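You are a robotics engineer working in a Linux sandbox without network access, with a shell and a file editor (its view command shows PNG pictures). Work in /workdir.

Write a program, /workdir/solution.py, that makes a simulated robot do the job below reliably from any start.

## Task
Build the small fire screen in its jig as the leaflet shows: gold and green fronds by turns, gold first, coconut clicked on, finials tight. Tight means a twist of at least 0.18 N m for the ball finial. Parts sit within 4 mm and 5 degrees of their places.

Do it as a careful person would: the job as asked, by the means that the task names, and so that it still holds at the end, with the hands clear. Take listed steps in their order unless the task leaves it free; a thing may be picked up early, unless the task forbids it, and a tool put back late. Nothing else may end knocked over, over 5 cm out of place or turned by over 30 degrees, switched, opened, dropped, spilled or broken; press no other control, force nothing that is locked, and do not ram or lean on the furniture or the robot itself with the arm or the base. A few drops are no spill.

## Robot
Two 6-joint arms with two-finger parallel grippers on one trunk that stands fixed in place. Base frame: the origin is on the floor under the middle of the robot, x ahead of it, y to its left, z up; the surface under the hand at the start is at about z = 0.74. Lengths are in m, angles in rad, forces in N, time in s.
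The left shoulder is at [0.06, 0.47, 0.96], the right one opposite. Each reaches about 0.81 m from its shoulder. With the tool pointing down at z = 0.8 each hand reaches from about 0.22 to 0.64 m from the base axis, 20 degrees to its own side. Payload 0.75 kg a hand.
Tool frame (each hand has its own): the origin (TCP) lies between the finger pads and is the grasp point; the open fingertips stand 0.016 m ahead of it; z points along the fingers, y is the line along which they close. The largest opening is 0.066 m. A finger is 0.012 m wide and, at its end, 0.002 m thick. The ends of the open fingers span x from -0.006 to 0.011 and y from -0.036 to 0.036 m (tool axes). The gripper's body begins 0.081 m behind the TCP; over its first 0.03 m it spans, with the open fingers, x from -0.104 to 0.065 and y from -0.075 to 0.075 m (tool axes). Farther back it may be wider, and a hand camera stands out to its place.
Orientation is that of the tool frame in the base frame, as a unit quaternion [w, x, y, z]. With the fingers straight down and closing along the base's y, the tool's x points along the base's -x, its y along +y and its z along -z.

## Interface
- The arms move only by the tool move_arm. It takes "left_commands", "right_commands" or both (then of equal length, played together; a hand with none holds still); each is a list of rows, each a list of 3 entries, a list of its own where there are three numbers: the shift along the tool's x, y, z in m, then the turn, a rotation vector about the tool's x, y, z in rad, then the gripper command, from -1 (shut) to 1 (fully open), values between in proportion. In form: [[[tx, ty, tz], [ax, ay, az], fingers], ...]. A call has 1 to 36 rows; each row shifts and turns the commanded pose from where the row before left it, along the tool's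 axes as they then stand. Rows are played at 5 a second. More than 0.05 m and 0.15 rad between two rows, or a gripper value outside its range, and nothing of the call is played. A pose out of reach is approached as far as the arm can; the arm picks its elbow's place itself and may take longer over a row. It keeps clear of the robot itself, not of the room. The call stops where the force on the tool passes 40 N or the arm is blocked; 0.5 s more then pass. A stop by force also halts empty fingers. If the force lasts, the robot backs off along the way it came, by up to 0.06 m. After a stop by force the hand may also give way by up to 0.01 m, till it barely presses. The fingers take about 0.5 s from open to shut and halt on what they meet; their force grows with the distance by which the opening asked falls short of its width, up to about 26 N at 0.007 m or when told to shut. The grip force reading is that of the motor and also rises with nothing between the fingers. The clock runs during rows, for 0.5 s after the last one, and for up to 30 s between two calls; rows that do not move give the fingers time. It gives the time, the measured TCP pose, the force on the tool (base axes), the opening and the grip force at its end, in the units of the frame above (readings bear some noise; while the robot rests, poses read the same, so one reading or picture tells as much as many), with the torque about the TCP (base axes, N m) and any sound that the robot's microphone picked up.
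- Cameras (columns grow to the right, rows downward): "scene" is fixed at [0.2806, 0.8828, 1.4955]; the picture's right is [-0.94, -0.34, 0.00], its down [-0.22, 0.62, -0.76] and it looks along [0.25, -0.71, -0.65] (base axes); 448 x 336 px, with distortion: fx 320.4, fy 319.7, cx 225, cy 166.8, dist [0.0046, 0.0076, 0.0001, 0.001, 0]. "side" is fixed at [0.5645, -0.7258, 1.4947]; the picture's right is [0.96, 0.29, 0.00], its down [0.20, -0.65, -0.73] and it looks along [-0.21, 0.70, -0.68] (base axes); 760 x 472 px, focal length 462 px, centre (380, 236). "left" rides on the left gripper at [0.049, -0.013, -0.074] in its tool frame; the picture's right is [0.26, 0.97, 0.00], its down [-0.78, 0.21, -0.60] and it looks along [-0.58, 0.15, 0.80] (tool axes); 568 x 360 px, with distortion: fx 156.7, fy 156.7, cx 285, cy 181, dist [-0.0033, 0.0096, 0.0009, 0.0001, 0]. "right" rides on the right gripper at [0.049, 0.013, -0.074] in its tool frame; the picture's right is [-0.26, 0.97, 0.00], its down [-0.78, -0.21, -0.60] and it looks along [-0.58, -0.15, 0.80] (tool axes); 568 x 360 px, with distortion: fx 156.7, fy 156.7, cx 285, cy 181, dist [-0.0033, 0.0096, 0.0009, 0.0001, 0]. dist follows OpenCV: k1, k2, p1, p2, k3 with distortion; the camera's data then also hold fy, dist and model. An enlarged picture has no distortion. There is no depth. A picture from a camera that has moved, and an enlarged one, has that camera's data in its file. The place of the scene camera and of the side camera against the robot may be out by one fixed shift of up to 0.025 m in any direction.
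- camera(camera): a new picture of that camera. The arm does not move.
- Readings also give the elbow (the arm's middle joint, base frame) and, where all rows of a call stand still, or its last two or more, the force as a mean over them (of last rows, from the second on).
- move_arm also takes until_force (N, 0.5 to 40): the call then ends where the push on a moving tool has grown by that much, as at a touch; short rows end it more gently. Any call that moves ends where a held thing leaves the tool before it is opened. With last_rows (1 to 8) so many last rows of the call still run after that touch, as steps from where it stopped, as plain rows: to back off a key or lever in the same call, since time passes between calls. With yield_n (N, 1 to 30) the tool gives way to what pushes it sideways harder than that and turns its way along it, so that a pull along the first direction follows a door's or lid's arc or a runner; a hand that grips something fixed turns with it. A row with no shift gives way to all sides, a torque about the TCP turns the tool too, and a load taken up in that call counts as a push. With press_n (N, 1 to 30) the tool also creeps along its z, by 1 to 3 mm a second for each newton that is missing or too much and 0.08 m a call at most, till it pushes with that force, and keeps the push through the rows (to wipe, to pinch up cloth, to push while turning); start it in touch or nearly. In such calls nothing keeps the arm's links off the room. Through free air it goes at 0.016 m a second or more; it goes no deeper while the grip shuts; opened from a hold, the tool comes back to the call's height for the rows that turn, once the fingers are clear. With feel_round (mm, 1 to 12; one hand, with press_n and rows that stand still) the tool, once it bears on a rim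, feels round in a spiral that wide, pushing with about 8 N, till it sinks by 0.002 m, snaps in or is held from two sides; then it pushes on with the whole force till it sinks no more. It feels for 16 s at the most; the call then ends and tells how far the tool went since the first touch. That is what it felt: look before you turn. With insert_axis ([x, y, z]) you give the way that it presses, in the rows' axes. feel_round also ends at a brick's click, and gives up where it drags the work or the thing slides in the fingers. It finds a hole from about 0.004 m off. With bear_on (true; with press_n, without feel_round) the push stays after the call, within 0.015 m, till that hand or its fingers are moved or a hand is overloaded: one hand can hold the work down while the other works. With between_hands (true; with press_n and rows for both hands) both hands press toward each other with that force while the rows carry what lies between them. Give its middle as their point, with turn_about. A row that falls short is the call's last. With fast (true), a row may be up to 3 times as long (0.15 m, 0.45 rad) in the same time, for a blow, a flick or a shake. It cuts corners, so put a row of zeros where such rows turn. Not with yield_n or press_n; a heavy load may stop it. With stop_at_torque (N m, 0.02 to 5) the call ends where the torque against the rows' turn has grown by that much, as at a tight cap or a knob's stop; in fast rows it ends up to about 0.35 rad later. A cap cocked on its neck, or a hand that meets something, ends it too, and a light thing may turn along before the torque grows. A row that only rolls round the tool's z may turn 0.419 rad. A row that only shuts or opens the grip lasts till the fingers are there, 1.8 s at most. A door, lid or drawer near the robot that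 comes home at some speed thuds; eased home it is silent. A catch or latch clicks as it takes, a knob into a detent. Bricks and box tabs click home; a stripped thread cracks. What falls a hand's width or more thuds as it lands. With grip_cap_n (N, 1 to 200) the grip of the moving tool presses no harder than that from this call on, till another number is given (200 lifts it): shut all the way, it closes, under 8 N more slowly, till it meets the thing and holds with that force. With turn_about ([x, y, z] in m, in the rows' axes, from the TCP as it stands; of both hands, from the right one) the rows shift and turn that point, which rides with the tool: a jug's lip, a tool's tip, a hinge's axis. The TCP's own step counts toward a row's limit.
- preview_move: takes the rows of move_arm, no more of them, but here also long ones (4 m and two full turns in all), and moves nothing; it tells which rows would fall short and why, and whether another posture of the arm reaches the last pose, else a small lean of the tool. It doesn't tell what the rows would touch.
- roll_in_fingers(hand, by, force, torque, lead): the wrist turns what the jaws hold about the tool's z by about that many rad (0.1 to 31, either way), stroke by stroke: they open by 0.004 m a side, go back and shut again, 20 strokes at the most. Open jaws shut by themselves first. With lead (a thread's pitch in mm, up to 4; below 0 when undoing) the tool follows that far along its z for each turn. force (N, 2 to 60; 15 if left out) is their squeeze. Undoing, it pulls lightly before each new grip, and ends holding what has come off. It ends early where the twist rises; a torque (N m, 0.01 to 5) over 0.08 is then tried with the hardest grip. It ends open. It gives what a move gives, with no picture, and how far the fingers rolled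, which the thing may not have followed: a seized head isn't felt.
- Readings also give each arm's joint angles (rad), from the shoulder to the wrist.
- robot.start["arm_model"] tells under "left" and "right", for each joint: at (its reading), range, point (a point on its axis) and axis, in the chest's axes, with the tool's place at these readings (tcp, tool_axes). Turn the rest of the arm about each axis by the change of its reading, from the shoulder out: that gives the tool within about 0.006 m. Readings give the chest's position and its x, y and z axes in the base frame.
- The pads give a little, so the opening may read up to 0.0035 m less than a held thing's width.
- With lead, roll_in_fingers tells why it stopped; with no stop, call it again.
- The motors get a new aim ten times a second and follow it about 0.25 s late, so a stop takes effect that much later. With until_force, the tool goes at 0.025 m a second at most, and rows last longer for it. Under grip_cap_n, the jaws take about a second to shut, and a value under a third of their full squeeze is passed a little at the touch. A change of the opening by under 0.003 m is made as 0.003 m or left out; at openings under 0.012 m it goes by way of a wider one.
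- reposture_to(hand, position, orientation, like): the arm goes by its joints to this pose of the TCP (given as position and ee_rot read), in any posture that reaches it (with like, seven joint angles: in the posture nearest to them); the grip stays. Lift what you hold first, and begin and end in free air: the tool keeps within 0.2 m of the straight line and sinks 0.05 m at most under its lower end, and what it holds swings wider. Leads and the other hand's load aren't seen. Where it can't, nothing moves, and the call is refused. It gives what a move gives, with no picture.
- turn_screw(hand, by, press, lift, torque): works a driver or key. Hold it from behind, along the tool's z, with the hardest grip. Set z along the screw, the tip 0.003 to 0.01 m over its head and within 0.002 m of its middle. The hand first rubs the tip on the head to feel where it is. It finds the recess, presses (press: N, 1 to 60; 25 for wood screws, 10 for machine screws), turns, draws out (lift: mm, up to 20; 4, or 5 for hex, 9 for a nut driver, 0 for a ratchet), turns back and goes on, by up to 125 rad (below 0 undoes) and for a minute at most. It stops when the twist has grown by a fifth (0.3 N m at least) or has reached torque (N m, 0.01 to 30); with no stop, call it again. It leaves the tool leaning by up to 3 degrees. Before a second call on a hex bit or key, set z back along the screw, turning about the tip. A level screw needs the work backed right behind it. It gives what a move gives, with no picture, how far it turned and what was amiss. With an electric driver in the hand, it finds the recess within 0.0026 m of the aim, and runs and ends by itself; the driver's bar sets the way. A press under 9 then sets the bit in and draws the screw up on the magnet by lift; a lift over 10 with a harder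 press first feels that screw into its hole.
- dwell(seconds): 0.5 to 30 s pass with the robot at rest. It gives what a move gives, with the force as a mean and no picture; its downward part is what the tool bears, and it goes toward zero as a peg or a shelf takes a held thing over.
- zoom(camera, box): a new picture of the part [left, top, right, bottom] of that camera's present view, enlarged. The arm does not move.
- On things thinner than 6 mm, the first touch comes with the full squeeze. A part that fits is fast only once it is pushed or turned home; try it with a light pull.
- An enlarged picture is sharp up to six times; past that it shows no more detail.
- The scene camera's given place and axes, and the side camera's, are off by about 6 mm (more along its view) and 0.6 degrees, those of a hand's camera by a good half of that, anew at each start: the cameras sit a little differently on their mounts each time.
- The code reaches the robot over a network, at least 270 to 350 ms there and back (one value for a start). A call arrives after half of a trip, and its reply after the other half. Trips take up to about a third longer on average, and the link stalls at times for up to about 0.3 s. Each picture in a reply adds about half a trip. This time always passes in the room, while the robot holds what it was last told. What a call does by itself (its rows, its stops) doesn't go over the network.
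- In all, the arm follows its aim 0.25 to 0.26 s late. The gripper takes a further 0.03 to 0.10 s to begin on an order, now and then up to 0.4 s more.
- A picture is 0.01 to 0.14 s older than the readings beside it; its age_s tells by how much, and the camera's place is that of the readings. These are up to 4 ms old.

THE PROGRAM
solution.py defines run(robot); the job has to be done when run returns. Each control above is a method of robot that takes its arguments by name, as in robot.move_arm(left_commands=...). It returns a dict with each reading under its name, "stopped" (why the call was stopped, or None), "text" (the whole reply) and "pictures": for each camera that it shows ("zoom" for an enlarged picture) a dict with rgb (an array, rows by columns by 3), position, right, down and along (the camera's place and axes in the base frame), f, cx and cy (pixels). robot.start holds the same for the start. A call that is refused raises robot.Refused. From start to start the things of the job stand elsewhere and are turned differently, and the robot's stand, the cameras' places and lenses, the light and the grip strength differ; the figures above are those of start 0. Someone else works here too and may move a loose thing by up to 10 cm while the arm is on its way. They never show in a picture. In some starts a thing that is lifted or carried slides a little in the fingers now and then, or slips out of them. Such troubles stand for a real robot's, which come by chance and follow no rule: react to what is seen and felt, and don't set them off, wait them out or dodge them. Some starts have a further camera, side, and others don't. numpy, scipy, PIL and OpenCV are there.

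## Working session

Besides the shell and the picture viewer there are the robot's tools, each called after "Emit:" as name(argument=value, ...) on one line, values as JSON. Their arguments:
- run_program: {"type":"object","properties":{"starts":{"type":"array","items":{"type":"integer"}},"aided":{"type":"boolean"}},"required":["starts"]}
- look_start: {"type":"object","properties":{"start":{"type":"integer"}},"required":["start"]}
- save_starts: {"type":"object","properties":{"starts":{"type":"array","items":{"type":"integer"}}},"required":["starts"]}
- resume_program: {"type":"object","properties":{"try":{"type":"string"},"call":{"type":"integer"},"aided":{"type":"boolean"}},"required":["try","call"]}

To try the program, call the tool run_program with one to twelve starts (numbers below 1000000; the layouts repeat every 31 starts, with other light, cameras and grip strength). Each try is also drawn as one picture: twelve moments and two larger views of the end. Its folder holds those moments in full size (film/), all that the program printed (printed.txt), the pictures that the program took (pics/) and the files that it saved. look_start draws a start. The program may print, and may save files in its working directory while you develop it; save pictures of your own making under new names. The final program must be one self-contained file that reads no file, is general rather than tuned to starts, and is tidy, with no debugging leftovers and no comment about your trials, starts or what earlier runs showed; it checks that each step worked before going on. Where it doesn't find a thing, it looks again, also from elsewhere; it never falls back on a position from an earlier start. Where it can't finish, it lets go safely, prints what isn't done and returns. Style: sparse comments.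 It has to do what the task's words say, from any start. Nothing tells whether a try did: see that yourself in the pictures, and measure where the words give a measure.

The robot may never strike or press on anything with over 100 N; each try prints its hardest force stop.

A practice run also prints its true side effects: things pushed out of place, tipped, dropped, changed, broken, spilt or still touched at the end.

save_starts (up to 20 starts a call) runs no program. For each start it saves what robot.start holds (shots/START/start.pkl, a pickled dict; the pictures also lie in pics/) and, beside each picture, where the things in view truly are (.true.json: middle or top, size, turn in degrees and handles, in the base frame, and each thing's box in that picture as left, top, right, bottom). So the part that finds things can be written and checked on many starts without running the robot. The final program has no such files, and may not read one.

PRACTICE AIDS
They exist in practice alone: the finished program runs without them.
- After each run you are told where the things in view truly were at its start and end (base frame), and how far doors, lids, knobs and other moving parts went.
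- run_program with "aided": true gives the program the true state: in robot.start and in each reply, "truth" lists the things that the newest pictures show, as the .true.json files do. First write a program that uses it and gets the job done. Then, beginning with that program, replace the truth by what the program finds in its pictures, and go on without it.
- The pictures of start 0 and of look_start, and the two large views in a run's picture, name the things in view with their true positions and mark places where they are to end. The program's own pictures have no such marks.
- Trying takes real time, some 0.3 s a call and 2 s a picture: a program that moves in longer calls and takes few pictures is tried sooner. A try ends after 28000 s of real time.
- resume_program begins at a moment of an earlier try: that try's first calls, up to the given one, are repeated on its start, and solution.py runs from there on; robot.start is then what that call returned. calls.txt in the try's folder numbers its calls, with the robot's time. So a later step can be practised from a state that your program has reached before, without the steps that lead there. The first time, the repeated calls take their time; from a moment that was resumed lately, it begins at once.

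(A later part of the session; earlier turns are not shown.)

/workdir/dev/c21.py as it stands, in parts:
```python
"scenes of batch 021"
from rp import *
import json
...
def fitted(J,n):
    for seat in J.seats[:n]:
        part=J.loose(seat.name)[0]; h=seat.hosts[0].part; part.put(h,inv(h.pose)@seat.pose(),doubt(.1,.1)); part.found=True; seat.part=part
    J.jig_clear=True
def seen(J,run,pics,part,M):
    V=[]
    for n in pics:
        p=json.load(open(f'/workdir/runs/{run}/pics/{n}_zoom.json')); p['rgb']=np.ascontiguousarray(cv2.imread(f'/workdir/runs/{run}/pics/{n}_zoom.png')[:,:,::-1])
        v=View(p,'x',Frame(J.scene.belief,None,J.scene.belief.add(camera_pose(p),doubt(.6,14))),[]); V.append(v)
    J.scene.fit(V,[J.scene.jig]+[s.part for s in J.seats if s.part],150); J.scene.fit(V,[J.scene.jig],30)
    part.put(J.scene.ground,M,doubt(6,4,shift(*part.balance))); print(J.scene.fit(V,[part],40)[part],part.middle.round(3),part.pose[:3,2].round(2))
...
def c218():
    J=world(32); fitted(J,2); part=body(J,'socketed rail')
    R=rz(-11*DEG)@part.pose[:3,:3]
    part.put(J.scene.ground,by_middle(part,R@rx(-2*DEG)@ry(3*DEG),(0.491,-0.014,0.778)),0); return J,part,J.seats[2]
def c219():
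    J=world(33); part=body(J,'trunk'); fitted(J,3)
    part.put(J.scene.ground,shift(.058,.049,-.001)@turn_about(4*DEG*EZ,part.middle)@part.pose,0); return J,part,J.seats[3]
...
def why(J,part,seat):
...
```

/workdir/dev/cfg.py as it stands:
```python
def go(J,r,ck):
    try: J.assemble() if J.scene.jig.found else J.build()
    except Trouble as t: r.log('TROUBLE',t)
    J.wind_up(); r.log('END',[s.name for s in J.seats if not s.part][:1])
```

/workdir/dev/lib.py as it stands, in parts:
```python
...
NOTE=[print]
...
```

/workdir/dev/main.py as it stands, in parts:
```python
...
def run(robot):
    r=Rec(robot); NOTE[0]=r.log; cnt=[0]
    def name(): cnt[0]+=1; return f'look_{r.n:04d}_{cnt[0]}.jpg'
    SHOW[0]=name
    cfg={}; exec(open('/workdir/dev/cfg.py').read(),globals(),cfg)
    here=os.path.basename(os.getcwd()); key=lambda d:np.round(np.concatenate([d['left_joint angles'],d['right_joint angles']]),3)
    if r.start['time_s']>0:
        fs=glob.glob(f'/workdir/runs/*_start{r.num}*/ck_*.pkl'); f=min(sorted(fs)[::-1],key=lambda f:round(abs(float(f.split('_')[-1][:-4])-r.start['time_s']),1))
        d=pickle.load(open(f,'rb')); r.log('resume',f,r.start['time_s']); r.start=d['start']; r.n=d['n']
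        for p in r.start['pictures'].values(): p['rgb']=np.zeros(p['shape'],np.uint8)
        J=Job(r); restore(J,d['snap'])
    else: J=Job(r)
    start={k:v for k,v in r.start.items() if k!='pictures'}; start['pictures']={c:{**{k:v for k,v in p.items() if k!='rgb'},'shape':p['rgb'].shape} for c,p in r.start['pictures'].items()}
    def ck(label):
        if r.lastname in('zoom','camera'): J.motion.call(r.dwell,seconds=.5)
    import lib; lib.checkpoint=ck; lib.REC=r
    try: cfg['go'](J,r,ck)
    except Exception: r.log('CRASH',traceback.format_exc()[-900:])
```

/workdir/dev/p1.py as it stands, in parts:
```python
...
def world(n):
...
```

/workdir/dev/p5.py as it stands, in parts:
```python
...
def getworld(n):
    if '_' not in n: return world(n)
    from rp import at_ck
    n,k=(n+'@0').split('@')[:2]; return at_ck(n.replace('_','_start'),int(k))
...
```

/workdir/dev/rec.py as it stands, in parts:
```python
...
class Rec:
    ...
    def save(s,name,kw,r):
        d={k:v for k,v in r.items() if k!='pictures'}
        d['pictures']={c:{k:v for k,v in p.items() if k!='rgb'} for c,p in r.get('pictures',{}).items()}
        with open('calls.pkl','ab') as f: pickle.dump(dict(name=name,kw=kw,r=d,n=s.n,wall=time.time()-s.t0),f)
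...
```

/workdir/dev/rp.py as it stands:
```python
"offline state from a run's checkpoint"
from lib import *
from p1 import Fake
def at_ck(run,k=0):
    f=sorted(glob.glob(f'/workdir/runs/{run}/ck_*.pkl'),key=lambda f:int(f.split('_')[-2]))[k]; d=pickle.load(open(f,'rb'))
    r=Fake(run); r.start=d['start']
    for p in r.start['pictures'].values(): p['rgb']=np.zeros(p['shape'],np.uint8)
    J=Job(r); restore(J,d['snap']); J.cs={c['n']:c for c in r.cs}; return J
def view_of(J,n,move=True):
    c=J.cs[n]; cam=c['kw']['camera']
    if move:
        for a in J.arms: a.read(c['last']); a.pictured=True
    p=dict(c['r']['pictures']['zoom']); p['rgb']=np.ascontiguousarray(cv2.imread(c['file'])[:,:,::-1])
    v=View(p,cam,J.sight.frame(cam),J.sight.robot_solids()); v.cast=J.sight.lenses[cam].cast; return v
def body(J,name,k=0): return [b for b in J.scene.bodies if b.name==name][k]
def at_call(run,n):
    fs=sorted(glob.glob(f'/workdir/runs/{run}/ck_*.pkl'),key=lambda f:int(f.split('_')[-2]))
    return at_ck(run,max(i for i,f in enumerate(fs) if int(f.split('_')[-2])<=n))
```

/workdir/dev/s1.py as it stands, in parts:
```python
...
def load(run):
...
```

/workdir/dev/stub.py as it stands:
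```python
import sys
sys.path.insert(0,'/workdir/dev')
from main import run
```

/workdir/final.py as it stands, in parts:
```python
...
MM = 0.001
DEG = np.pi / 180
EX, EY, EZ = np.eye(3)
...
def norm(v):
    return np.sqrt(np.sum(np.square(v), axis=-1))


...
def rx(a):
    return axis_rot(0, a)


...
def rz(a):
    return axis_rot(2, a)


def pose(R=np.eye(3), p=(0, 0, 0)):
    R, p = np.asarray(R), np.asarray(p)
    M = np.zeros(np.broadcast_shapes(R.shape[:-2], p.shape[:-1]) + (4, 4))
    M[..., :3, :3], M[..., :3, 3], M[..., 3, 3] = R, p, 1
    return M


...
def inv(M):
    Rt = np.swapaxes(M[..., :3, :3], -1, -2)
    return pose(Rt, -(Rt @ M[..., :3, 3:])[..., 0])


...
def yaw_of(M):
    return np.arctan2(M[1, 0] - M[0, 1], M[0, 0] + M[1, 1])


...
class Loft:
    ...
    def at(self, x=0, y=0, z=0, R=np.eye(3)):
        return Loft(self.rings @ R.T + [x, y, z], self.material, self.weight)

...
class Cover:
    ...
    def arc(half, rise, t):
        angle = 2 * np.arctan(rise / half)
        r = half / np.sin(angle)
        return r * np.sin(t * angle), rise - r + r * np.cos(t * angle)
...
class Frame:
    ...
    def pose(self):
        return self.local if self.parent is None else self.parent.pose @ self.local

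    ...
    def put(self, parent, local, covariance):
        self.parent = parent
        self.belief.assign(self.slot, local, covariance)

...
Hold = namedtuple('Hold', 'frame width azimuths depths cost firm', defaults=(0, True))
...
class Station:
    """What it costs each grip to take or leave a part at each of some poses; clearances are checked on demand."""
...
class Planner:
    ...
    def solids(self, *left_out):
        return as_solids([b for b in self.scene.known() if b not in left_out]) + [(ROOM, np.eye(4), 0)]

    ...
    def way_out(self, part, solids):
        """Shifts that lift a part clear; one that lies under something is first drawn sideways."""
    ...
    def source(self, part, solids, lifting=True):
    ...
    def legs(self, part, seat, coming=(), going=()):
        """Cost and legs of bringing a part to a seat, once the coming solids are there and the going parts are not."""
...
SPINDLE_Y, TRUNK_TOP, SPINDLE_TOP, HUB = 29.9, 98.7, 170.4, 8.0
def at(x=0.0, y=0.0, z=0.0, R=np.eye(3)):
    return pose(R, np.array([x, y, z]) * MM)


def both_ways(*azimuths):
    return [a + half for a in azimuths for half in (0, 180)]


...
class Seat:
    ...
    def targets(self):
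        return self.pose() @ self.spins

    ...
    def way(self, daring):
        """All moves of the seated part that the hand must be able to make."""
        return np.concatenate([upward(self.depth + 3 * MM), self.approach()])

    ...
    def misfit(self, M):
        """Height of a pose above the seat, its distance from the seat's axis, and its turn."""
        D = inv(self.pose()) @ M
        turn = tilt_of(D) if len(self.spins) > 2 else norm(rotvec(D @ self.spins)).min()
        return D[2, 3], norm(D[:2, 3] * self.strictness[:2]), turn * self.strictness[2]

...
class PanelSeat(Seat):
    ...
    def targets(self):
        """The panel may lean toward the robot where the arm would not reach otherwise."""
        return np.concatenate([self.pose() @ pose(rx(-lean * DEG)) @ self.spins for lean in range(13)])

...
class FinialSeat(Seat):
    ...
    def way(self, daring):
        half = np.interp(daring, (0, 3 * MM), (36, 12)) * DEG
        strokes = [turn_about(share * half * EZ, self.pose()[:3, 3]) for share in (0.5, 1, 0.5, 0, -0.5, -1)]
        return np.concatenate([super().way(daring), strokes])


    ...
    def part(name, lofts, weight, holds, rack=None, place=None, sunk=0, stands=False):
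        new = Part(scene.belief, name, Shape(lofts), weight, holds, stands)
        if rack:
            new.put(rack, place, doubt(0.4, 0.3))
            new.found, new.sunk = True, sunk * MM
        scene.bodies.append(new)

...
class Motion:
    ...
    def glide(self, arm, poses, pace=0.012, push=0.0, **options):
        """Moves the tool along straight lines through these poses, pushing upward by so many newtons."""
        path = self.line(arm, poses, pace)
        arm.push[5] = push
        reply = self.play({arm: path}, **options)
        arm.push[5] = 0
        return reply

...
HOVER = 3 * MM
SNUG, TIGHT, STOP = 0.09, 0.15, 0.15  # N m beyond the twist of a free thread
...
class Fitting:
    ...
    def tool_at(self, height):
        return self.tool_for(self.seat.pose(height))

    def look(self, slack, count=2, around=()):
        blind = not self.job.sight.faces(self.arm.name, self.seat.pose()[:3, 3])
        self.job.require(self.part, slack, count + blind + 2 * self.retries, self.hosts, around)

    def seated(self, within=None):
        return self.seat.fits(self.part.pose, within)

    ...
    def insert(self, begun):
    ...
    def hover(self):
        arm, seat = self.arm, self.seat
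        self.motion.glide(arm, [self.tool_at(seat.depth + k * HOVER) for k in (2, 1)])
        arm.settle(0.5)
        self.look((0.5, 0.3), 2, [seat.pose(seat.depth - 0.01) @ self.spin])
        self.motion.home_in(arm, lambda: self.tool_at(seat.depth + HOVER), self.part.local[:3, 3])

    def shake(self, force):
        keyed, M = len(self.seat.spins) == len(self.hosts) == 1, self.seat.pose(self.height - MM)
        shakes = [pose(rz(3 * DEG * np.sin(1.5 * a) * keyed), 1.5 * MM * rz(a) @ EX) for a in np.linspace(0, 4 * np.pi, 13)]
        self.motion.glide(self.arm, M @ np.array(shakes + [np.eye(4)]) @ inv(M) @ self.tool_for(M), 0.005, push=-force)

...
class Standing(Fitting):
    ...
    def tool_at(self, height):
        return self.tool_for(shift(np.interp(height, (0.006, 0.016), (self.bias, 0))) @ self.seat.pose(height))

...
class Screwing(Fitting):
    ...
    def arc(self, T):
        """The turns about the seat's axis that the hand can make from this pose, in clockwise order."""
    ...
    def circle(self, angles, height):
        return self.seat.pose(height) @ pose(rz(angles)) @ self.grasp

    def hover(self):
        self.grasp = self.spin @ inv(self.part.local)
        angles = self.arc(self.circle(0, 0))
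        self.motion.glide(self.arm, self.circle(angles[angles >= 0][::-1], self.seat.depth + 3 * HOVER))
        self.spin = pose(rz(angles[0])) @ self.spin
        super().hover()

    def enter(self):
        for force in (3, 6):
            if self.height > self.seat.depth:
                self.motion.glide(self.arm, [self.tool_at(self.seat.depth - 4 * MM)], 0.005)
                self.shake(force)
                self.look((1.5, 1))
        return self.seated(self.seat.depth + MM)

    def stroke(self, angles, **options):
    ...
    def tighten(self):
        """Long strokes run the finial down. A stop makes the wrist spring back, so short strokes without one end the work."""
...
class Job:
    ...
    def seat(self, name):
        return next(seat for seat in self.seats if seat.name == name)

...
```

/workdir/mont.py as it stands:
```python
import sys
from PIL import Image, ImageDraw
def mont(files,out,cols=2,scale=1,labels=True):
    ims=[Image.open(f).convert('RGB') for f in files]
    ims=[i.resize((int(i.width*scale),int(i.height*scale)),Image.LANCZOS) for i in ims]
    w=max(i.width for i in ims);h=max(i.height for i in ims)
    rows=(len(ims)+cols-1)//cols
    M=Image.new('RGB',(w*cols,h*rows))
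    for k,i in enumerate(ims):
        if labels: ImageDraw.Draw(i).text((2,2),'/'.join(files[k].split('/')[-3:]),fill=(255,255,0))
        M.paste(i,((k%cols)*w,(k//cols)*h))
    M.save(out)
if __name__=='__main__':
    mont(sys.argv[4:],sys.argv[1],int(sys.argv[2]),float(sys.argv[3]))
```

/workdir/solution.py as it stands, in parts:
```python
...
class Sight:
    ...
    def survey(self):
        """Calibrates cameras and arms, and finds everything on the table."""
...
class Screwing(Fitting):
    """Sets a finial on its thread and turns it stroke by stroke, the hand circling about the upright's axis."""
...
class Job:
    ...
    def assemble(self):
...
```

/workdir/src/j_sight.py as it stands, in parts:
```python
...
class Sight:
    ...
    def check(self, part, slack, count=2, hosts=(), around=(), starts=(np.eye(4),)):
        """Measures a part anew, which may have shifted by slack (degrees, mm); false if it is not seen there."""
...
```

```bash
cd /workdir; cat > dev/t2.py <<'EOF'
import sys
sys.path.insert(0,'/workdir/dev'); from ed import sub
sub('k_fitting',
"""        self.grasp = self.spin @ inv(self.part.local)
        angles = self.arc(self.circle(0, 0))
        self.motion.glide(self.arm, self.circle(angles[angles >= 0][::-1], self.seat.depth + 3 * HOVER))
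        self.spin = pose(rz(angles[0])) @ self.spin
        super().hover()

    def enter(self):
        for force in (3, 6):
            if self.height > self.seat.depth:
                self.motion.glide(self.arm, [self.tool_at(self.seat.depth - 4 * MM)], 0.005)
                self.shake(force)
                self.look((1.5, 1))
        return self.seated(self.seat.depth + MM)
""",
"""        self.plan_strokes()
        self.motion.glide(self.arm, self.circle(self.angles[self.angles >= 0][::-1], self.seat.depth + 3 * HOVER))
        self.spin = pose(rz(self.angles[0])) @ self.spin
        super().hover()

    def centred(self, slack):
        \"\"\"A finial that rests on the stud's edge stands higher and farther out than one with the stud in its mouth.\"\"\"
        return self.seated(self.seat.depth + (slack + 0.4 * self.retries) * MM - self.seat.misfit(self.part.pose)[1])

    def enter(self):
        \"\"\"Sets the finial down and gives it a first turn without letting go.\"\"\"
        for force in (3, 6):
            if self.height > self.seat.depth:
                self.motion.glide(self.arm, [self.tool_at(self.seat.depth - 4 * MM)], 0.005)
                self.shake(force)
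                self.look((1.5, 1), 3)
        if self.height < 5 * MM or not self.centred(0.7):
            return self.centred(0.7)
        self.plan_strokes()
        poses = self.circle(self.angles[self.angles <= 0], self.height)
        self.motion.glide(self.arm, poses, push=-self.press, stop_at_torque=STOP)
        self.follow_spin()
        self.look((1.5, 1), 3)
        self.follow_spin()
        return self.centred(1.4)

    def follow_spin(self):
        self.spin = pose(rz(yaw_of(inv(self.seat.pose()) @ self.part.pose)))
""",
"""        return self.seat.pose(height) @ pose(rz(angles)) @ self.grasp
""",
"""        return self.seat.pose(height) @ pose(rz(angles)) @ self.grasp

    def plan_strokes(self):
        self.grasp = self.spin @ inv(self.part.local)
        self.angles = self.arc(self.circle(0, 0))
""",
"""        self.grasp = self.spin @ inv(self.part.local)
        self.angles = self.arc(self.circle(0, 0))
        tight = self.tighten()
""",
"""        self.plan_strokes()
        tight = self.tighten()
""")
EOF
python dev/t2.py; cd dev; sed -i 's/^from rp import \*/from rp import *\nfrom p1 import world/' c21.py; timeout 200 python c21.py 2>&1 | cut -c1-220 | tail -40
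```

```text
c218
mid [ 0.49 -0.01  0.78] way [0.   0.   0.03]
2785 grips in reach
1893 clear
  0 22 [  0. -60.  12.] [ 0.17 -0.59 -0.79] 26.7 inf {}
  0 22 [  0. -45.  12.] [ 0.21 -0.5  -0.84] 16.2 inf {}
  1 22 [  0. -45.  12.] [ 0.31 -0.22 -0.93] 15.4 inf {}
  1 22 [  0. -45.  12.] [ 0.33 -0.12 -0.94] 14.2 inf {}
plan socketed rail [33.16] ['fit left at [0, 30, 12] tilt 32>30 lee 0.13 0.10 q4 0.9 1.0']
c219
mid [0.54 0.05 0.76] way [ 0.07 -0.04  0.07]
50 grips in reach
0 clear
  1 7 [  0.  30. 125.] [ 0.39  0.26 -0.88] 6.5 inf {'jig': 1.8, 'socketed rail': -17.7}
  1 7 [  0.  30. 125.] [ 0.46  0.31 -0.83] 6.0 inf {'jig': 1.7, 'socketed rail': -17.8}
  1 7 [  0.  30. 108.] [ 0.46  0.31 -0.83] 4.5 inf {'jig': 2.9, 'socketed rail': -18.2}
  1 7 [  0.  30. 108.] [ 0.46  0.31 -0.83] 4.7 inf {'jig': 2.1, 'socketed rail': -20.9}
plan trunk [inf inf inf] []
c225
mid [0.72 0.17 0.76] way [0.   0.   0.03]
4 grips in reach
0 clear
  0 27 [ 0.  0. 28.] [ 0.57 -0.48 -0.67] 2.0 inf {'upright': -18.6}
  0 27 [ 0.  0. 28.] [ 0.57 -0.48 -0.67] 1.9 inf {'jig': -20.3, 'socketed rail': 3.3, 'upright': -15.0, 'foot': -15.9}
  0 27 [ 0.  0. 28.] [ 0.66 -0.56 -0.5 ] 2.0 inf {'jig': -1.7, 'upright': -21.1}
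  0 27 [ 0.  0. 28.] [ 0.7  -0.25 -0.67] 3.3 inf {'upright': -20.2, 'panel': -33.4}
plan finial [inf inf inf] []
```

```bash
cd /workdir; rm -f v/*; python mont.py v/a.png 9 0.3 $(ls runs/021_start218/pics/*.png | tail -58 | head -54); awk '$1>=70 {printf "%s:%s ", $1, substr($4,1,1)}' runs/021_start218/calls.txt
```

```text
70:m 71:m 72:m 73:m 74:z 75:z 76:m 77:m 78:z 79:z 80:m 81:m 82:z 83:z 84:m 85:m 86:m 87:z 88:z 89:m 90:z 91:z 92:z 93:m 94:z 95:z 96:m 97:m 98:m 99:m 100:m 101:m 102:z 103:z 104:m 105:m 106:z 107:z 108:m 109:m 110:z 111:z 112:m 113:m 114:m 115:m 116:z 117:z 118:z 119:m 120:z 121:z 122:m 123:m 124:m 125:z 126:z 127:m 128:m 129:m 130:m 131:m 132:z 133:z 134:m 135:m 136:z 137:z 138:z 139:z 140:z 141:z 142:z 143:z 144:z 145:z 146:z 147:m 148:z 149:z 150:m 151:m 152:m 153:m 154:m 155:z 156:z 157:z 158:z 159:z 160:z 161:z 
```

View /workdir/v/a.png

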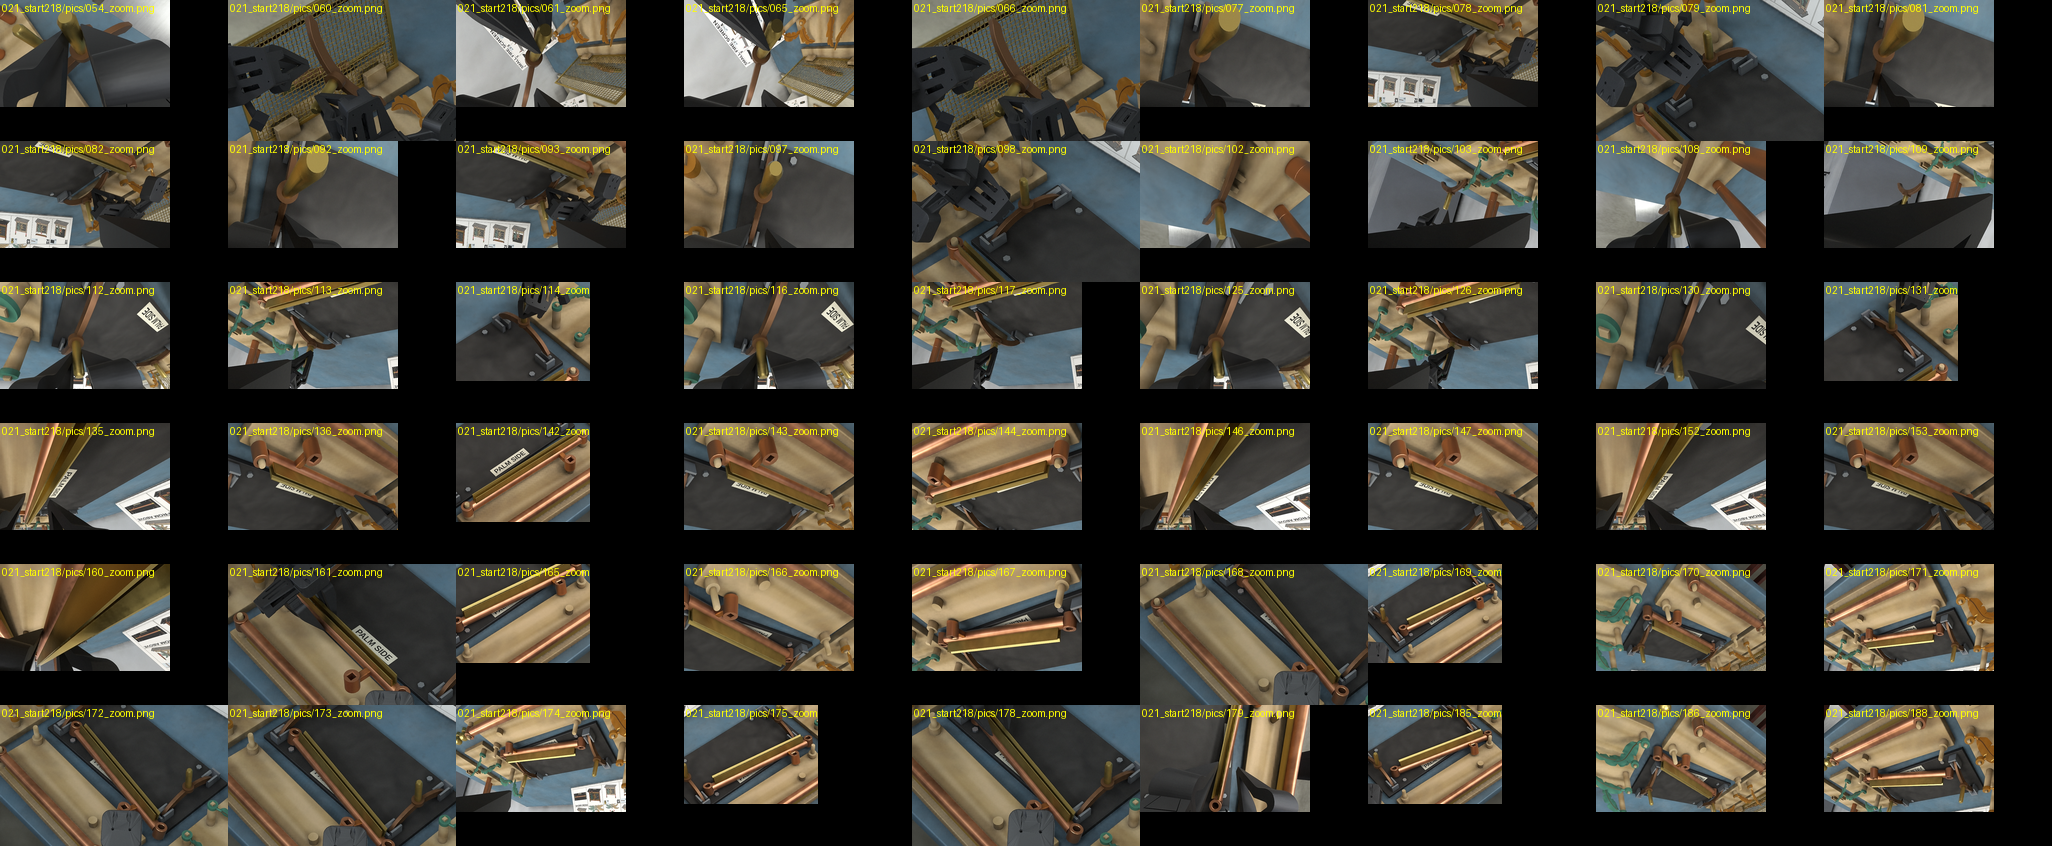

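```bash
cd /workdir/dev; cat > t3.py <<'EOF'
from c21 import *
np.set_printoptions(precision=3)
for pics in ((189,190,191,192),(173,174,175)):
    J,part,seat=c218(); seen(J,'021_start218',pics,part,part.pose); np.save(f'/workdir/ck/r218_{pics[0]}.npy',inv(J.scene.jig.pose)@part.pose)
    why(J,part,seat); NOTE[0]=print
    for d in (0,.003): J.planner.daring=d; J.planner.legs(part,seat)
    NOTE[0]=lambda *a:0
print(part.balance)
J=world(32); fitted(J,2); NOTE[0]=print; J.planner.legs(body(J,'socketed rail'),J.seats[2])
EOF
timeout 200 python t3.py 2>&1 | cut -c1-220 | tail -40; cd ..; for d in runs/020_* runs/019_* runs/018_*; do n=${d##*start}; p=${d:6:2}; ./lv $p $n 0 400 150 | grep -E "plan socketed|socketed rail slipped" | sed "s/^/$n /" | cut -c1-120; done; grep -n "def socketed_rail_shape" -B14 -A10 src/b_models.py
```

```text
(np.float64(0.8904893335264168), np.float64(7178.981377852365)) [ 0.499 -0.008  0.777] [ 0.33 -0.1   0.94]
mid [ 0.499 -0.008  0.777] way [0.   0.   0.03]
1556 grips in reach
866 clear
  1 22 [  0. -60.  12.] [ 0.25 -0.14 -0.96] 26.2 inf {}
  1 22 [  0. -60.  12.] [ 0.27 -0.04 -0.96] 25.1 inf {}
  1 22 [  0. -60.  12.] [ 0.25 -0.14 -0.96] 26.6 inf {}
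  1 22 [  0. -60.  12.] [ 0.22 -0.24 -0.95] 27.8 inf {}
plan socketed rail [65.546] ['hand over right at [0, 15, 12] tilt 31>102 lee 0.09 0.59 q4 1.0 1.6', 'fit left at [0, 60, 12] tilt 93>36 lee 0.53 0.22 q4 0.7 0.8']
plan socketed rail [35.268] ['hand over right at [0, -15, 12] tilt 31>129 lee 0.21 0.41 q4 0.9 1.8', 'fit left at [0, 30, 12] tilt 69>31 lee 0.37 0.11 q4 0.6 1.0']
(np.float64(0.9138136451528268), np.float64(5469.34485428906)) [ 0.496 -0.009  0.776] [ 0.29 -0.06  0.95]
mid [ 0.496 -0.009  0.776] way [0.   0.   0.03]
1796 grips in reach
1193 clear
  1 22 [  0. -60.  12.] [ 0.32 -0.03 -0.95] 24.3 inf {}
  1 22 [  0. -60.  12.] [ 0.33  0.08 -0.94] 23.5 inf {}
  1 22 [  0. -60.  12.] [ 0.34  0.18 -0.92] 22.9 inf {}
  1 22 [  0. -60.  12.] [ 0.33  0.08 -0.94] 24.0 inf {}
plan socketed rail [82.625 41.659] ['hand over right at [0, -30, 12] tilt 30>66 lee 0.24 0.42 q4 0.9 1.4', 'fit left at [0, 30, 12] tilt 110>30 lee 0.40 0.10 q4 -1.2 1.0']
plan socketed rail [80.558 34.955] ['hand over right at [0, -15, 12] tilt 30>129 lee 0.20 0.41 q4 0.9 1.8', 'fit left at [0, 30, 12] tilt 69>31 lee 0.38 0.11 q4 0.6 1.0']
[-0.003 -0.005  0.016]
plan socketed rail [29.648] ['fit left at [0, 30, 12] tilt 31>30 lee 0.33 0.10 q4 0.5 1.0']
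190 174 plan socketed rail [8.34] ['fit left at [0, 0, 12] tilt 27>27 0.5 0.9']
194 208 plan socketed rail [3.06] ['fit left at [0, 0, 12] tilt 25>26 0.5 0.9']
195 121 plan socketed rail [2.36] ['fit left at [0, 0, 12] tilt 12>12 0.6 1.0']
198 149 plan socketed rail [3.71] ['fit left at [0, 0, 12] tilt 22>22 0.6 0.9']
199 164 plan socketed rail [2.6] ['fit left at [0, 0, 12] tilt 17>18 0.6 0.9']
200 175 plan socketed rail [8.95] ['fit left at [0, 0, 12] tilt 24>24 0.6 1.0']
202 175 plan socketed rail [2.36] ['fit left at [0, 0, 12] tilt 10>10 0.7 1.0']
203 167 plan socketed rail [3.75] ['fit left at [0, 0, 12] tilt 24>24 0.6 1.0']
204 155 plan socketed rail [3.67] ['fit left at [0, 0, 12] tilt 25>26 0.6 0.9']
205 103 plan socketed rail [3.48] ['fit left at [0, 0, 12] tilt 23>23 0.5 0.9']
209 179 plan socketed rail [8.11] ['fit left at [0, 0, 12] tilt 25>26 0.8 1.2']
215 121 plan socketed rail [5.35] ['fit left at [0, 0, 12] tilt 27>28 0.4 0.8']
176 245 plan socketed rail [6.57] ['fit left at [0, 0, 12] tilt 26>27 0.4 0.8']
177 151 plan socketed rail [5.29] ['fit left at [0, 0, 12] tilt 26>26 0.5 0.8']
179 194 plan socketed rail [2.66] ['fit left at [0, 0, 12] tilt 17>16 0.6 1.0']
180 148 plan socketed rail [6.53] ['fit left at [0, 0, 12] tilt 25>25 0.5 0.9']
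181 158 plan socketed rail [7.71] ['fit left at [0, 0, 12] tilt 27>28 0.5 0.9']
182 174 plan socketed rail [3.76] ['fit left at [0, 0, 12] tilt 26>26 0.6 0.9']
183 186 plan socketed rail [6.65] ['fit left at [0, 0, 12] tilt 27>26 0.4 0.8']
185 179 plan socketed rail [3.81] ['fit left at [0, 0, 12] tilt 24>25 0.6 0.9']
187 107 plan socketed rail [29.95] ['fit left at [0, 30, 12] tilt 31>31 0.5 1.0']
124 158 plan socketed rail [3.53] ['fit left at [0, 0, 12] tilt 24>24 0.5 0.9']
125 105 plan socketed rail [30.02] ['fit left at [0, 30, 12] tilt 30>30 0.5 1.0']
126 107 plan socketed rail [7.92] ['fit left at [0, 0, 12] tilt 25>25 0.6 0.9']
127 159 plan socketed rail [3.37] ['fit left at [0, 0, 12] tilt 24>25 0.5 0.9']
129 148 plan socketed rail [3.64] ['fit left at [0, 0, 12] tilt 24>24 0.6 1.0']
130 308 plan socketed rail [3.77] ['fit left at [0, 0, 12] tilt 23>23 0.6 0.9']
131 171 plan socketed rail [2.5] ['fit left at [0, 0, 12] tilt 15>16 0.6 1.0']
134 136 plan socketed rail [6.47] ['fit left at [0, 0, 12] tilt 27>28 0.5 0.9']
135 141 plan socketed rail [3.61] ['fit left at [0, 0, 12] tilt 24>24 0.6 0.9']
139 126 plan socketed rail [5.58] ['fit left at [0, 0, 12] tilt 28>28 0.4 0.7']
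145 126 plan socketed rail [6.74] ['fit left at [0, 0, 12] tilt 27>27 0.4 0.8']
152 206 plan socketed rail [6.51] ['fit left at [0, 0, 12] tilt 27>27 0.4 0.8']
66-
67-
68-def rail_body():
69-    h = 24.2
70-    eye = lathe(COPPER, (7.5, 0), (12.5, 0), (12.5, h), (7.5, h)).at(y=160)
71-    return [*mirrored(1, eye), rod(COPPER, 10.9, -152, 152).at(z=h / 2, R=rx(90 * DEG))]
72-
73-
74-def channel(root, flare, lip):
75-    side = 5.7
76-    outline = [(3, root), (side, root), (side, lip), (5.6, lip), (3, flare)]
77-    return mirrored(0, prism(BRASS, 1, (-140, 140), outline))
78-
79-
80:def socketed_rail_shape():
81-    top = 28.8
82-    socket = [rod(COPPER, 12.4, -1.6, top), square(COPPER, (6.75, top), (6.75, top + 0.02)),
83-              box(COPPER, 10, 34, -5.9, 5.6, 6.9, 16.9)]
84-    return [*rail_body(), *channel(21, 37.9, 43.1), *[s.at(-42.1, -88.0) for s in socket]]
85-
86-
87-def plain_rail_shape():
88-    return [*rail_body(), *channel(3, -6, -11)]
89-
90-
```

```bash
cd /workdir; cat > dev/t2.py <<'EOF'
import sys
sys.path.insert(0,'/workdir/dev'); from ed import sub
sub('g_plan',
"for d in (0.015, 0.03, 0.05, 0.08) for a in", "for d in (0.015, 0.03, 0.05, 0.08, 0.11) for a in",
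"""        return pose(p=ways[np.argmin(np.sum((0.004 - clear) ** 2, 1) + 3e-4 * norm(ways[:, -1, :2]))][::2])
""",
"""        awkward = (self.daring > 0) * rz(self.rng.normal(0, 0.9)) @ EX  # after a failed plan, another side is tried
        length = norm(ways[:, -1, :2])
        return pose(p=ways[np.argmin(np.sum((0.004 - clear) ** 2, 1) + 3e-4 * (length + 0.9 * ways[:, -1] @ awkward))][::2])
""")
sub('h_kit', """    return [*stem, Hold(at(z=-16), 10.2, flats, (11,), 2), *[Hold(at(0, SPINDLE_Y, z), 7.2, flats, (10,), 2) for z in (108, 125)]]
""", """    spindle = [Hold(at(0, SPINDLE_Y, z), 7.2, flats, (10,), cost) for z, cost in ((108, 2), (125, 2), (145, 8))]
    return [*stem, Hold(at(z=-16), 10.2, flats, (11,), 2), *spindle]
""")
EOF
python dev/t2.py; cd dev; cat > t4.py <<'EOF'
from c21 import *
J,part,seat=c219(); seen(J,'021_start219',(171,172,173),part,part.pose); P=J.planner; print(part.balance)
for d in (0,.001,.002,.003,.003):
    P.daring=d; NOTE[0]=print; t=time.time(); c,l=P.legs(part,seat); print(l and l[0].way_out[:,:3,3].round(3).tolist(),round(time.time()-t))
why(J,part,seat)
EOF
cat > t3.py <<'EOF'
from c21 import *
J,part,seat=c218(); M=J.scene.jig.pose@np.load('/workdir/ck/r218_189.npy'); P=J.planner; NOTE[0]=print; P.daring=.003
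for k in range(5):
    part.put(J.scene.ground,M@pose(Rotation.from_rotvec(P.rng.normal(size=3)*(.005,.04,.005)).as_matrix(),P.rng.normal(size=3)*.002),0); t=time.time(); P.legs(part,seat); print(P.way_out(part,P.solids(part))[-1,:3,3],round(time.time()-t))
J=world(32); fitted(J,2); part=body(J,'socketed rail'); P=J.planner; seat=J.seats[2]
src=P.source(part,P.solids(part)); G=src.grips; goal=Station(P,part,G,seat.targets(),seat.way(0),src.solids)
g=np.flatnonzero(np.isfinite(goal.cost[:,0]+src.cost[:,0])&(abs(G.point[:,1])<.035)); a,b=src.cost[g,0].copy(),goal.cost[g,0].copy(); src.check(g,0*g); goal.check(g,0*g)
dep=np.sum((G.point-G.pose[:,:3,3])*G.pose[:,:3,2],1)
print(len(g))
for k in np.argsort(a+b)[:24]: j=g[k]; print(G.arm[j],round(G.point[j,1]*1e3),round(dep[j]*1e3),G.pose[j,:3,2].round(2),G.pose[j,2,0].round(1),a[k].round(1),b[k].round(1),src.cost[j,0].round(1),goal.cost[j,0].round(1))
EOF
(timeout 100 python t4.py > /tmp/t4.txt 2>&1 &); timeout 100 python t3.py 2>&1 | cut -c1-200 | tail -40; sleep 3; cut -c1-220 /tmp/t4.txt
```

```text
plan socketed rail [35.08] ['hand over right at [0, -15, 12] tilt 31>72 lee 0.21 0.57 q4 0.9 0.8', 'fit left at [0, 30, 12] tilt 127>31 lee 0.45 0.11 q4 1.7 1.0']
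[0.   0.   0.03] 8
plan socketed rail [35.31] ['hand over right at [0, -15, 12] tilt 31>122 lee 0.20 0.46 q4 0.9 1.5', 'fit left at [0, 30, 12] tilt 61>31 lee 0.44 0.11 q4 1.7 1.0']
[0.   0.   0.03] 8
plan socketed rail [46.41] ['hand over right at [0, 0, 12] tilt 31>120 lee 0.17 0.40 q4 0.9 1.5', 'fit left at [0, 45, 12] tilt 85>31 lee 0.30 0.16 q4 1.8 0.9']
[0.   0.   0.07] 9
plan socketed rail [36.99] ['hand over right at [0, -15, 12] tilt 33>84 lee 0.14 0.56 q4 1.0 1.1', 'fit left at [0, 30, 12] tilt 86>31 lee 0.31 0.11 q4 1.8 1.0']
[0.   0.   0.03] 7
plan socketed rail [35.48] ['hand over right at [0, -15, 12] tilt 30>87 lee 0.21 0.71 q4 0.9 1.0', 'fit left at [0, 30, 12] tilt 82>31 lee 0.30 0.11 q4 0.5 1.0']
[0.   0.   0.03] 8
691
0 0 13 [ 0.35 -0.81 -0.48] 0.7 0.5 3.3 inf inf
0 0 11 [ 0.35 -0.81 -0.48] 0.7 0.5 3.3 inf inf
0 0 11 [ 0.29 -0.81 -0.51] 0.7 0.5 3.4 inf inf
0 0 9 [ 0.29 -0.81 -0.51] 0.7 0.5 3.5 inf inf
0 0 12 [ 0.39 -0.74 -0.54] 0.6 0.9 3.1 inf inf
0 0 11 [ 0.39 -0.74 -0.54] 0.6 0.9 3.1 inf inf
0 0 12 [ 0.57 -0.21 -0.79] -0.2 0.4 3.6 inf inf
0 0 11 [ 0.57 -0.21 -0.79] -0.2 0.4 3.7 inf inf
0 0 10 [ 0.24 -0.81 -0.54] 0.7 0.4 3.6 inf inf
0 0 11 [ 0.33 -0.74 -0.58] 0.6 0.8 3.2 inf inf
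0 0 9 [ 0.33 -0.74 -0.58] 0.6 0.8 3.3 inf inf
0 0 10 [ 0.27 -0.74 -0.61] 0.7 0.7 3.4 inf inf
0 0 7 [ 0.24 -0.81 -0.54] 0.7 0.5 3.7 inf inf
0 0 12 [ 0.56 -0.31 -0.77] -0.3 1.0 3.2 inf inf
0 0 7 [ 0.27 -0.74 -0.61] 0.7 0.7 3.5 inf inf
0 0 11 [ 0.56 -0.31 -0.77] -0.3 1.0 3.2 inf inf
0 0 10 [ 0.27 -0.74 -0.61] -0.7 0.8 3.4 inf inf
1 0 12 [ 0.35  0.81 -0.48] 0.7 0.7 3.6 inf inf
1 0 12 [ 0.56  0.31 -0.77] -0.3 0.4 3.9 inf inf
0 0 11 [ 0.48 -0.31 -0.82] -0.3 0.7 3.6 inf inf
1 0 11 [ 0.35  0.81 -0.48] 0.7 0.7 3.6 inf inf
0 0 7 [ 0.27 -0.74 -0.61] -0.7 0.8 3.5 inf inf
0 0 9 [ 0.48 -0.31 -0.82] -0.3 0.7 3.7 inf inf
0 0 10 [ 0.24 -0.81 -0.54] -0.7 0.8 3.6 inf inf
(np.float64(0.8428086631149019), np.float64(1958.923580918237)) [0.54 0.05 0.76] [-0.8  -0.6  -0.03]
[-0.    0.01  0.05]
plan trunk [inf inf inf] []
[] 3
plan trunk [14.91   inf] ['hand over left at [0, 30, 108] tilt 16>81 lee 0.17 0.86 q4 1.1 1.2', 'fit right at [0, 8, 40] tilt 77>80 lee 0.64 0.50 q4 0.9 0.9']
[[0.0, 0.0, 0.012], [-0.055, 0.0, 0.012], [-0.11, 0.0, 0.012], [-0.11, 0.0, 0.031], [-0.11, 0.0, 0.051], [-0.11, 0.0, 0.07]] 4
plan trunk [14.62   inf] ['hand over left at [0, 30, 108] tilt 16>93 lee 0.17 0.69 q4 1.1 1.4', 'fit right at [0, 8, 40] tilt 111>80 lee 0.48 0.50 q4 1.1 0.9']
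[[0.0, 0.0, 0.012], [-0.055, 0.0, 0.012], [-0.11, 0.0, 0.012], [-0.11, 0.0, 0.031], [-0.11, 0.0, 0.051], [-0.11, 0.0, 0.07]] 4
plan trunk [14.25   inf] ['hand over left at [0, 30, 108] tilt 16>81 lee 0.17 0.85 q4 1.1 1.1', 'fit right at [0, 8, 40] tilt 63>68 lee 0.48 0.54 q4 0.7 0.7']
[[0.0, 0.0, 0.012], [-0.055, 0.0, 0.012], [-0.11, 0.0, 0.012], [-0.11, 0.0, 0.031], [-0.11, 0.0, 0.051], [-0.11, 0.0, 0.07]] 4
plan trunk [14.14   inf] ['hand over left at [0, 30, 108] tilt 16>74 lee 0.17 0.65 q4 1.1 0.9', 'fit right at [0, 8, 40] tilt 67>68 lee 0.61 0.54 q4 0.9 0.7']
[[0.0, 0.0, 0.012], [-0.055, 0.0, 0.012], [-0.11, 0.0, 0.012], [-0.11, 0.0, 0.031], [-0.11, 0.0, 0.051], [-0.11, 0.0, 0.07]] 4
mid [0.54 0.05 0.76] way [-0.11  0.    0.07]
332 grips in reach
35 clear
  0 7 [  0.  30. 108.] [ 0.22 -0.08 -0.97] 3.8 5.3 {'jig': 2.4, 'socketed rail': 4.6}
  0 7 [  0.  30. 125.] [ 0.14 -0.14 -0.98] 5.8 7.1 {'jig': 2.4}
  0 7 [  0.  30. 125.] [ 0.14 -0.14 -0.98] 5.8 7.1 {'jig': 2.4}
  0 7 [  0.  30. 125.] [ 0.05 -0.2  -0.98] 5.9 7.3 {'jig': 2.2, 'socketed rail': 2.3}
```

```bash
cd /workdir; cat > dev/t2.py <<'EOF'
import sys
sys.path.insert(0,'/workdir/dev'); from ed import sub
sub('h_kit',
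"""    slants = [(4, (2,)), (12, (2, 7)), (24, (7, 10)), (30, (9, 11)), (36, (11, 12.5))]
    holds = []
    for y in range(-60, 61, 15):
        holds += [Hold(at(0, y, 12.1, rx(90 * DEG)), 21.8, both_ways(90 - a, 90 + a), depths, a / 24) for a, depths in slants]
""",
"""    slants = [(4, (2,), 0.17), (12, (2, 7), 0.5), (24, (7, 10), 1), (30, (9, 11), 1.25), (36, (11, 12.5), 1.5), *more_slants]
    holds = []
    for y in range(-60, 61, 15):
        holds += [Hold(at(0, y, 12.1, rx(90 * DEG)), 21.8, both_ways(90 - a, 90 + a), *rest) for a, *rest in slants]
""",
"def rail_holds(low, high):", "def rail_holds(low, high, *more_slants):",
"rail_holds(1.2, 43.1)", "rail_holds(1.2, 43.1, (17.5, (2, 5), 7))")
EOF
python dev/t2.py; cd dev; cat > t3.py <<'EOF'
from c21 import *
from p5 import getworld
for w in sys.argv[1:]:
    NOTE[0]=lambda *a:0
    J=getworld(w); fitted(J,2); part=body(J,'socketed rail'); P=J.planner; seat=J.seats[2]; NOTE[0]=print; print(w,(J.scene.jig.pose[:3,3]*1e3).round())
    def tell():
        c,L=P.legs(part,seat)
        for l in L: G=l.grip; print('    depth',round(np.sum((G.point-G.pose[:3,3])*G.pose[:3,2])*1e3),G.pose[:3,2].round(2))
    tell()
    for n in (189,173):
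      part.put(J.scene.ground,J.scene.jig.pose@np.load(f'/workdir/ck/r218_{n}.npy'),0); P.daring=.002; tell()
EOF
(timeout 100 python t3.py 018_125@0 > /tmp/t4.txt 2>&1 &); timeout 100 python t3.py 32 019_187@0 2>&1 | cut -c1-200 | tail -40;  cut -c1-220 /tmp/t4.txt; cat main.py
```

```text
32 [593.  16. 740.]
plan socketed rail [21.45] ['fit left at [0, 0, 12] tilt 33>33 lee 0.23 0.05 q4 0.4 0.9']
    depth 5 [ 0.26 -0.5  -0.83]
plan socketed rail [35.59] ['fit right at [0, -30, 12] tilt 30>33 lee 0.28 0.08 q4 0.7 0.9']
    depth 5 [ 0.26  0.5  -0.83]
plan socketed rail [34.86] ['fit right at [0, -30, 12] tilt 30>33 lee 0.27 0.08 q4 0.8 0.9']
    depth 5 [ 0.26  0.5  -0.83]
019_187@0 [586.  15. 740.]
plan socketed rail [21.5] ['fit left at [0, 0, 12] tilt 33>33 lee 0.22 0.05 q4 0.4 0.9']
    depth 5 [ 0.26 -0.5  -0.83]
plan socketed rail [35.68] ['fit right at [0, -30, 12] tilt 30>32 lee 0.28 0.08 q4 0.7 0.9']
    depth 5 [ 0.26  0.5  -0.83]
plan socketed rail [34.95] ['fit right at [0, -30, 12] tilt 30>32 lee 0.27 0.08 q4 0.8 0.9']
    depth 5 [ 0.26  0.5  -0.83]
018_125@0 [586.  19. 740.]
plan socketed rail [21.23] ['fit left at [0, 0, 12] tilt 32>33 lee 0.23 0.06 q4 0.4 0.9']
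    depth 5 [ 0.26 -0.5  -0.83]
plan socketed rail [35.05] ['fit right at [0, -30, 12] tilt 30>32 lee 0.29 0.10 q4 0.7 0.9']
    depth 5 [ 0.26  0.5  -0.83]
plan socketed rail [34.32] ['fit right at [0, -30, 12] tilt 29>32 lee 0.28 0.10 q4 0.7 0.9']
    depth 5 [ 0.26  0.5  -0.83]
from lib import *
from rec import Rec
import traceback,resource
def run(robot):
    r=Rec(robot); NOTE[0]=r.log; cnt=[0]
    def name(): cnt[0]+=1; return f'look_{r.n:04d}_{cnt[0]}.jpg'
    SHOW[0]=name
    cfg={}; exec(open('/workdir/dev/cfg.py').read(),globals(),cfg)
    here=os.path.basename(os.getcwd()); key=lambda d:np.round(np.concatenate([d['left_joint angles'],d['right_joint angles']]),3)
    if r.start['time_s']>0:
        fs=glob.glob(f'/workdir/runs/*_start{r.num}*/ck_*.pkl'); f=min(sorted(fs)[::-1],key=lambda f:round(abs(float(f.split('_')[-1][:-4])-r.start['time_s']),1))
        d=pickle.load(open(f,'rb')); r.log('resume',f,r.start['time_s']); r.start=d['start']; r.n=d['n']
        for p in r.start['pictures'].values(): p['rgb']=np.zeros(p['shape'],np.uint8)
        J=Job(r); restore(J,d['snap'])
    else: J=Job(r)
    start={k:v for k,v in r.start.items() if k!='pictures'}; start['pictures']={c:{**{k:v for k,v in p.items() if k!='rgb'},'shape':p['rgb'].shape} for c,p in r.start['pictures'].items()}
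    def ck(label):
        if r.lastname in('zoom','camera'): J.motion.call(r.dwell,seconds=.5)
    import lib; lib.checkpoint=ck; lib.REC=r
    try: cfg['go'](J,r,ck)
    except Exception: r.log('CRASH',traceback.format_exc()[-900:])
```

```bash
cd /workdir; cp dev/cfg.py dev/cfg_full.py; cat dev/cfg.py; grep -E "===== (plain rail|finial)" runs/020_start202/printed.txt runs/020_start202/*.txt runs/020_start202/*.log 2>/dev/null | head -5; ls runs/020_start202 | grep -E "^ck_(6[7-9]|7)"; cat > dev/cfg.py <<'EOF'
def go(J,r,ck):
    import lib
    if J.seats[16].part:
        centred,stroke,n,m=Screwing.centred,Screwing.stroke,[0],[0]
        def c(s,slack):
            ok=centred(s,slack); n[0]+=slack>1
            return ok and not (slack>1 and n[0]==1)
        class Done(Exception): pass
        def st(s,*a,**k):
            m[0]+=bool(J.seats[17].part)
            if m[0]>3: raise Done()
            return stroke(s,*a,**k)
        Screwing.centred,Screwing.stroke=c,st
        try: J.assemble()
        except Done: print('practice ends')
        return
    J.sight.survey(); ck('survey')
    nxt=J.next_seat
    class Done(Exception): pass
    def n2():
        if J.seats[3 if r.num in (219,'219') else 2].part or r.time>400: raise Done()
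        return nxt()
    J.next_seat=n2
    try: J.assemble()
    except Done: print('practice ends',[s.name for s in J.seats if s.part])
EOF
cp dev/stub.py solution.py; cd dev; timeout 100 python p5.py 35 36 finial 2>&1 | tail -3 | cut -c1-300
```

```text
def go(J,r,ck):
    try: J.assemble() if J.scene.jig.found else J.build()
    except Trouble as t: r.log('TROUBLE',t)
    J.wind_up(); r.log('END',[s.name for s in J.seats if not s.part][:1])
runs/020_start202/log.txt:[705 1100s c87] ===== plain rail call 705 MB 268 320
runs/020_start202/log.txt:[854 1472s c91] ===== finial call 854 MB 204 320
runs/020_start202/log.txt:[1046 1902s c95] ===== finial call 1046 MB 260 320
ck_705_1099.7.pkl
35 [0.59 0.05]  sim 195 cpu 3
36 [0.54 0.11]  sim 188 cpu 2
```

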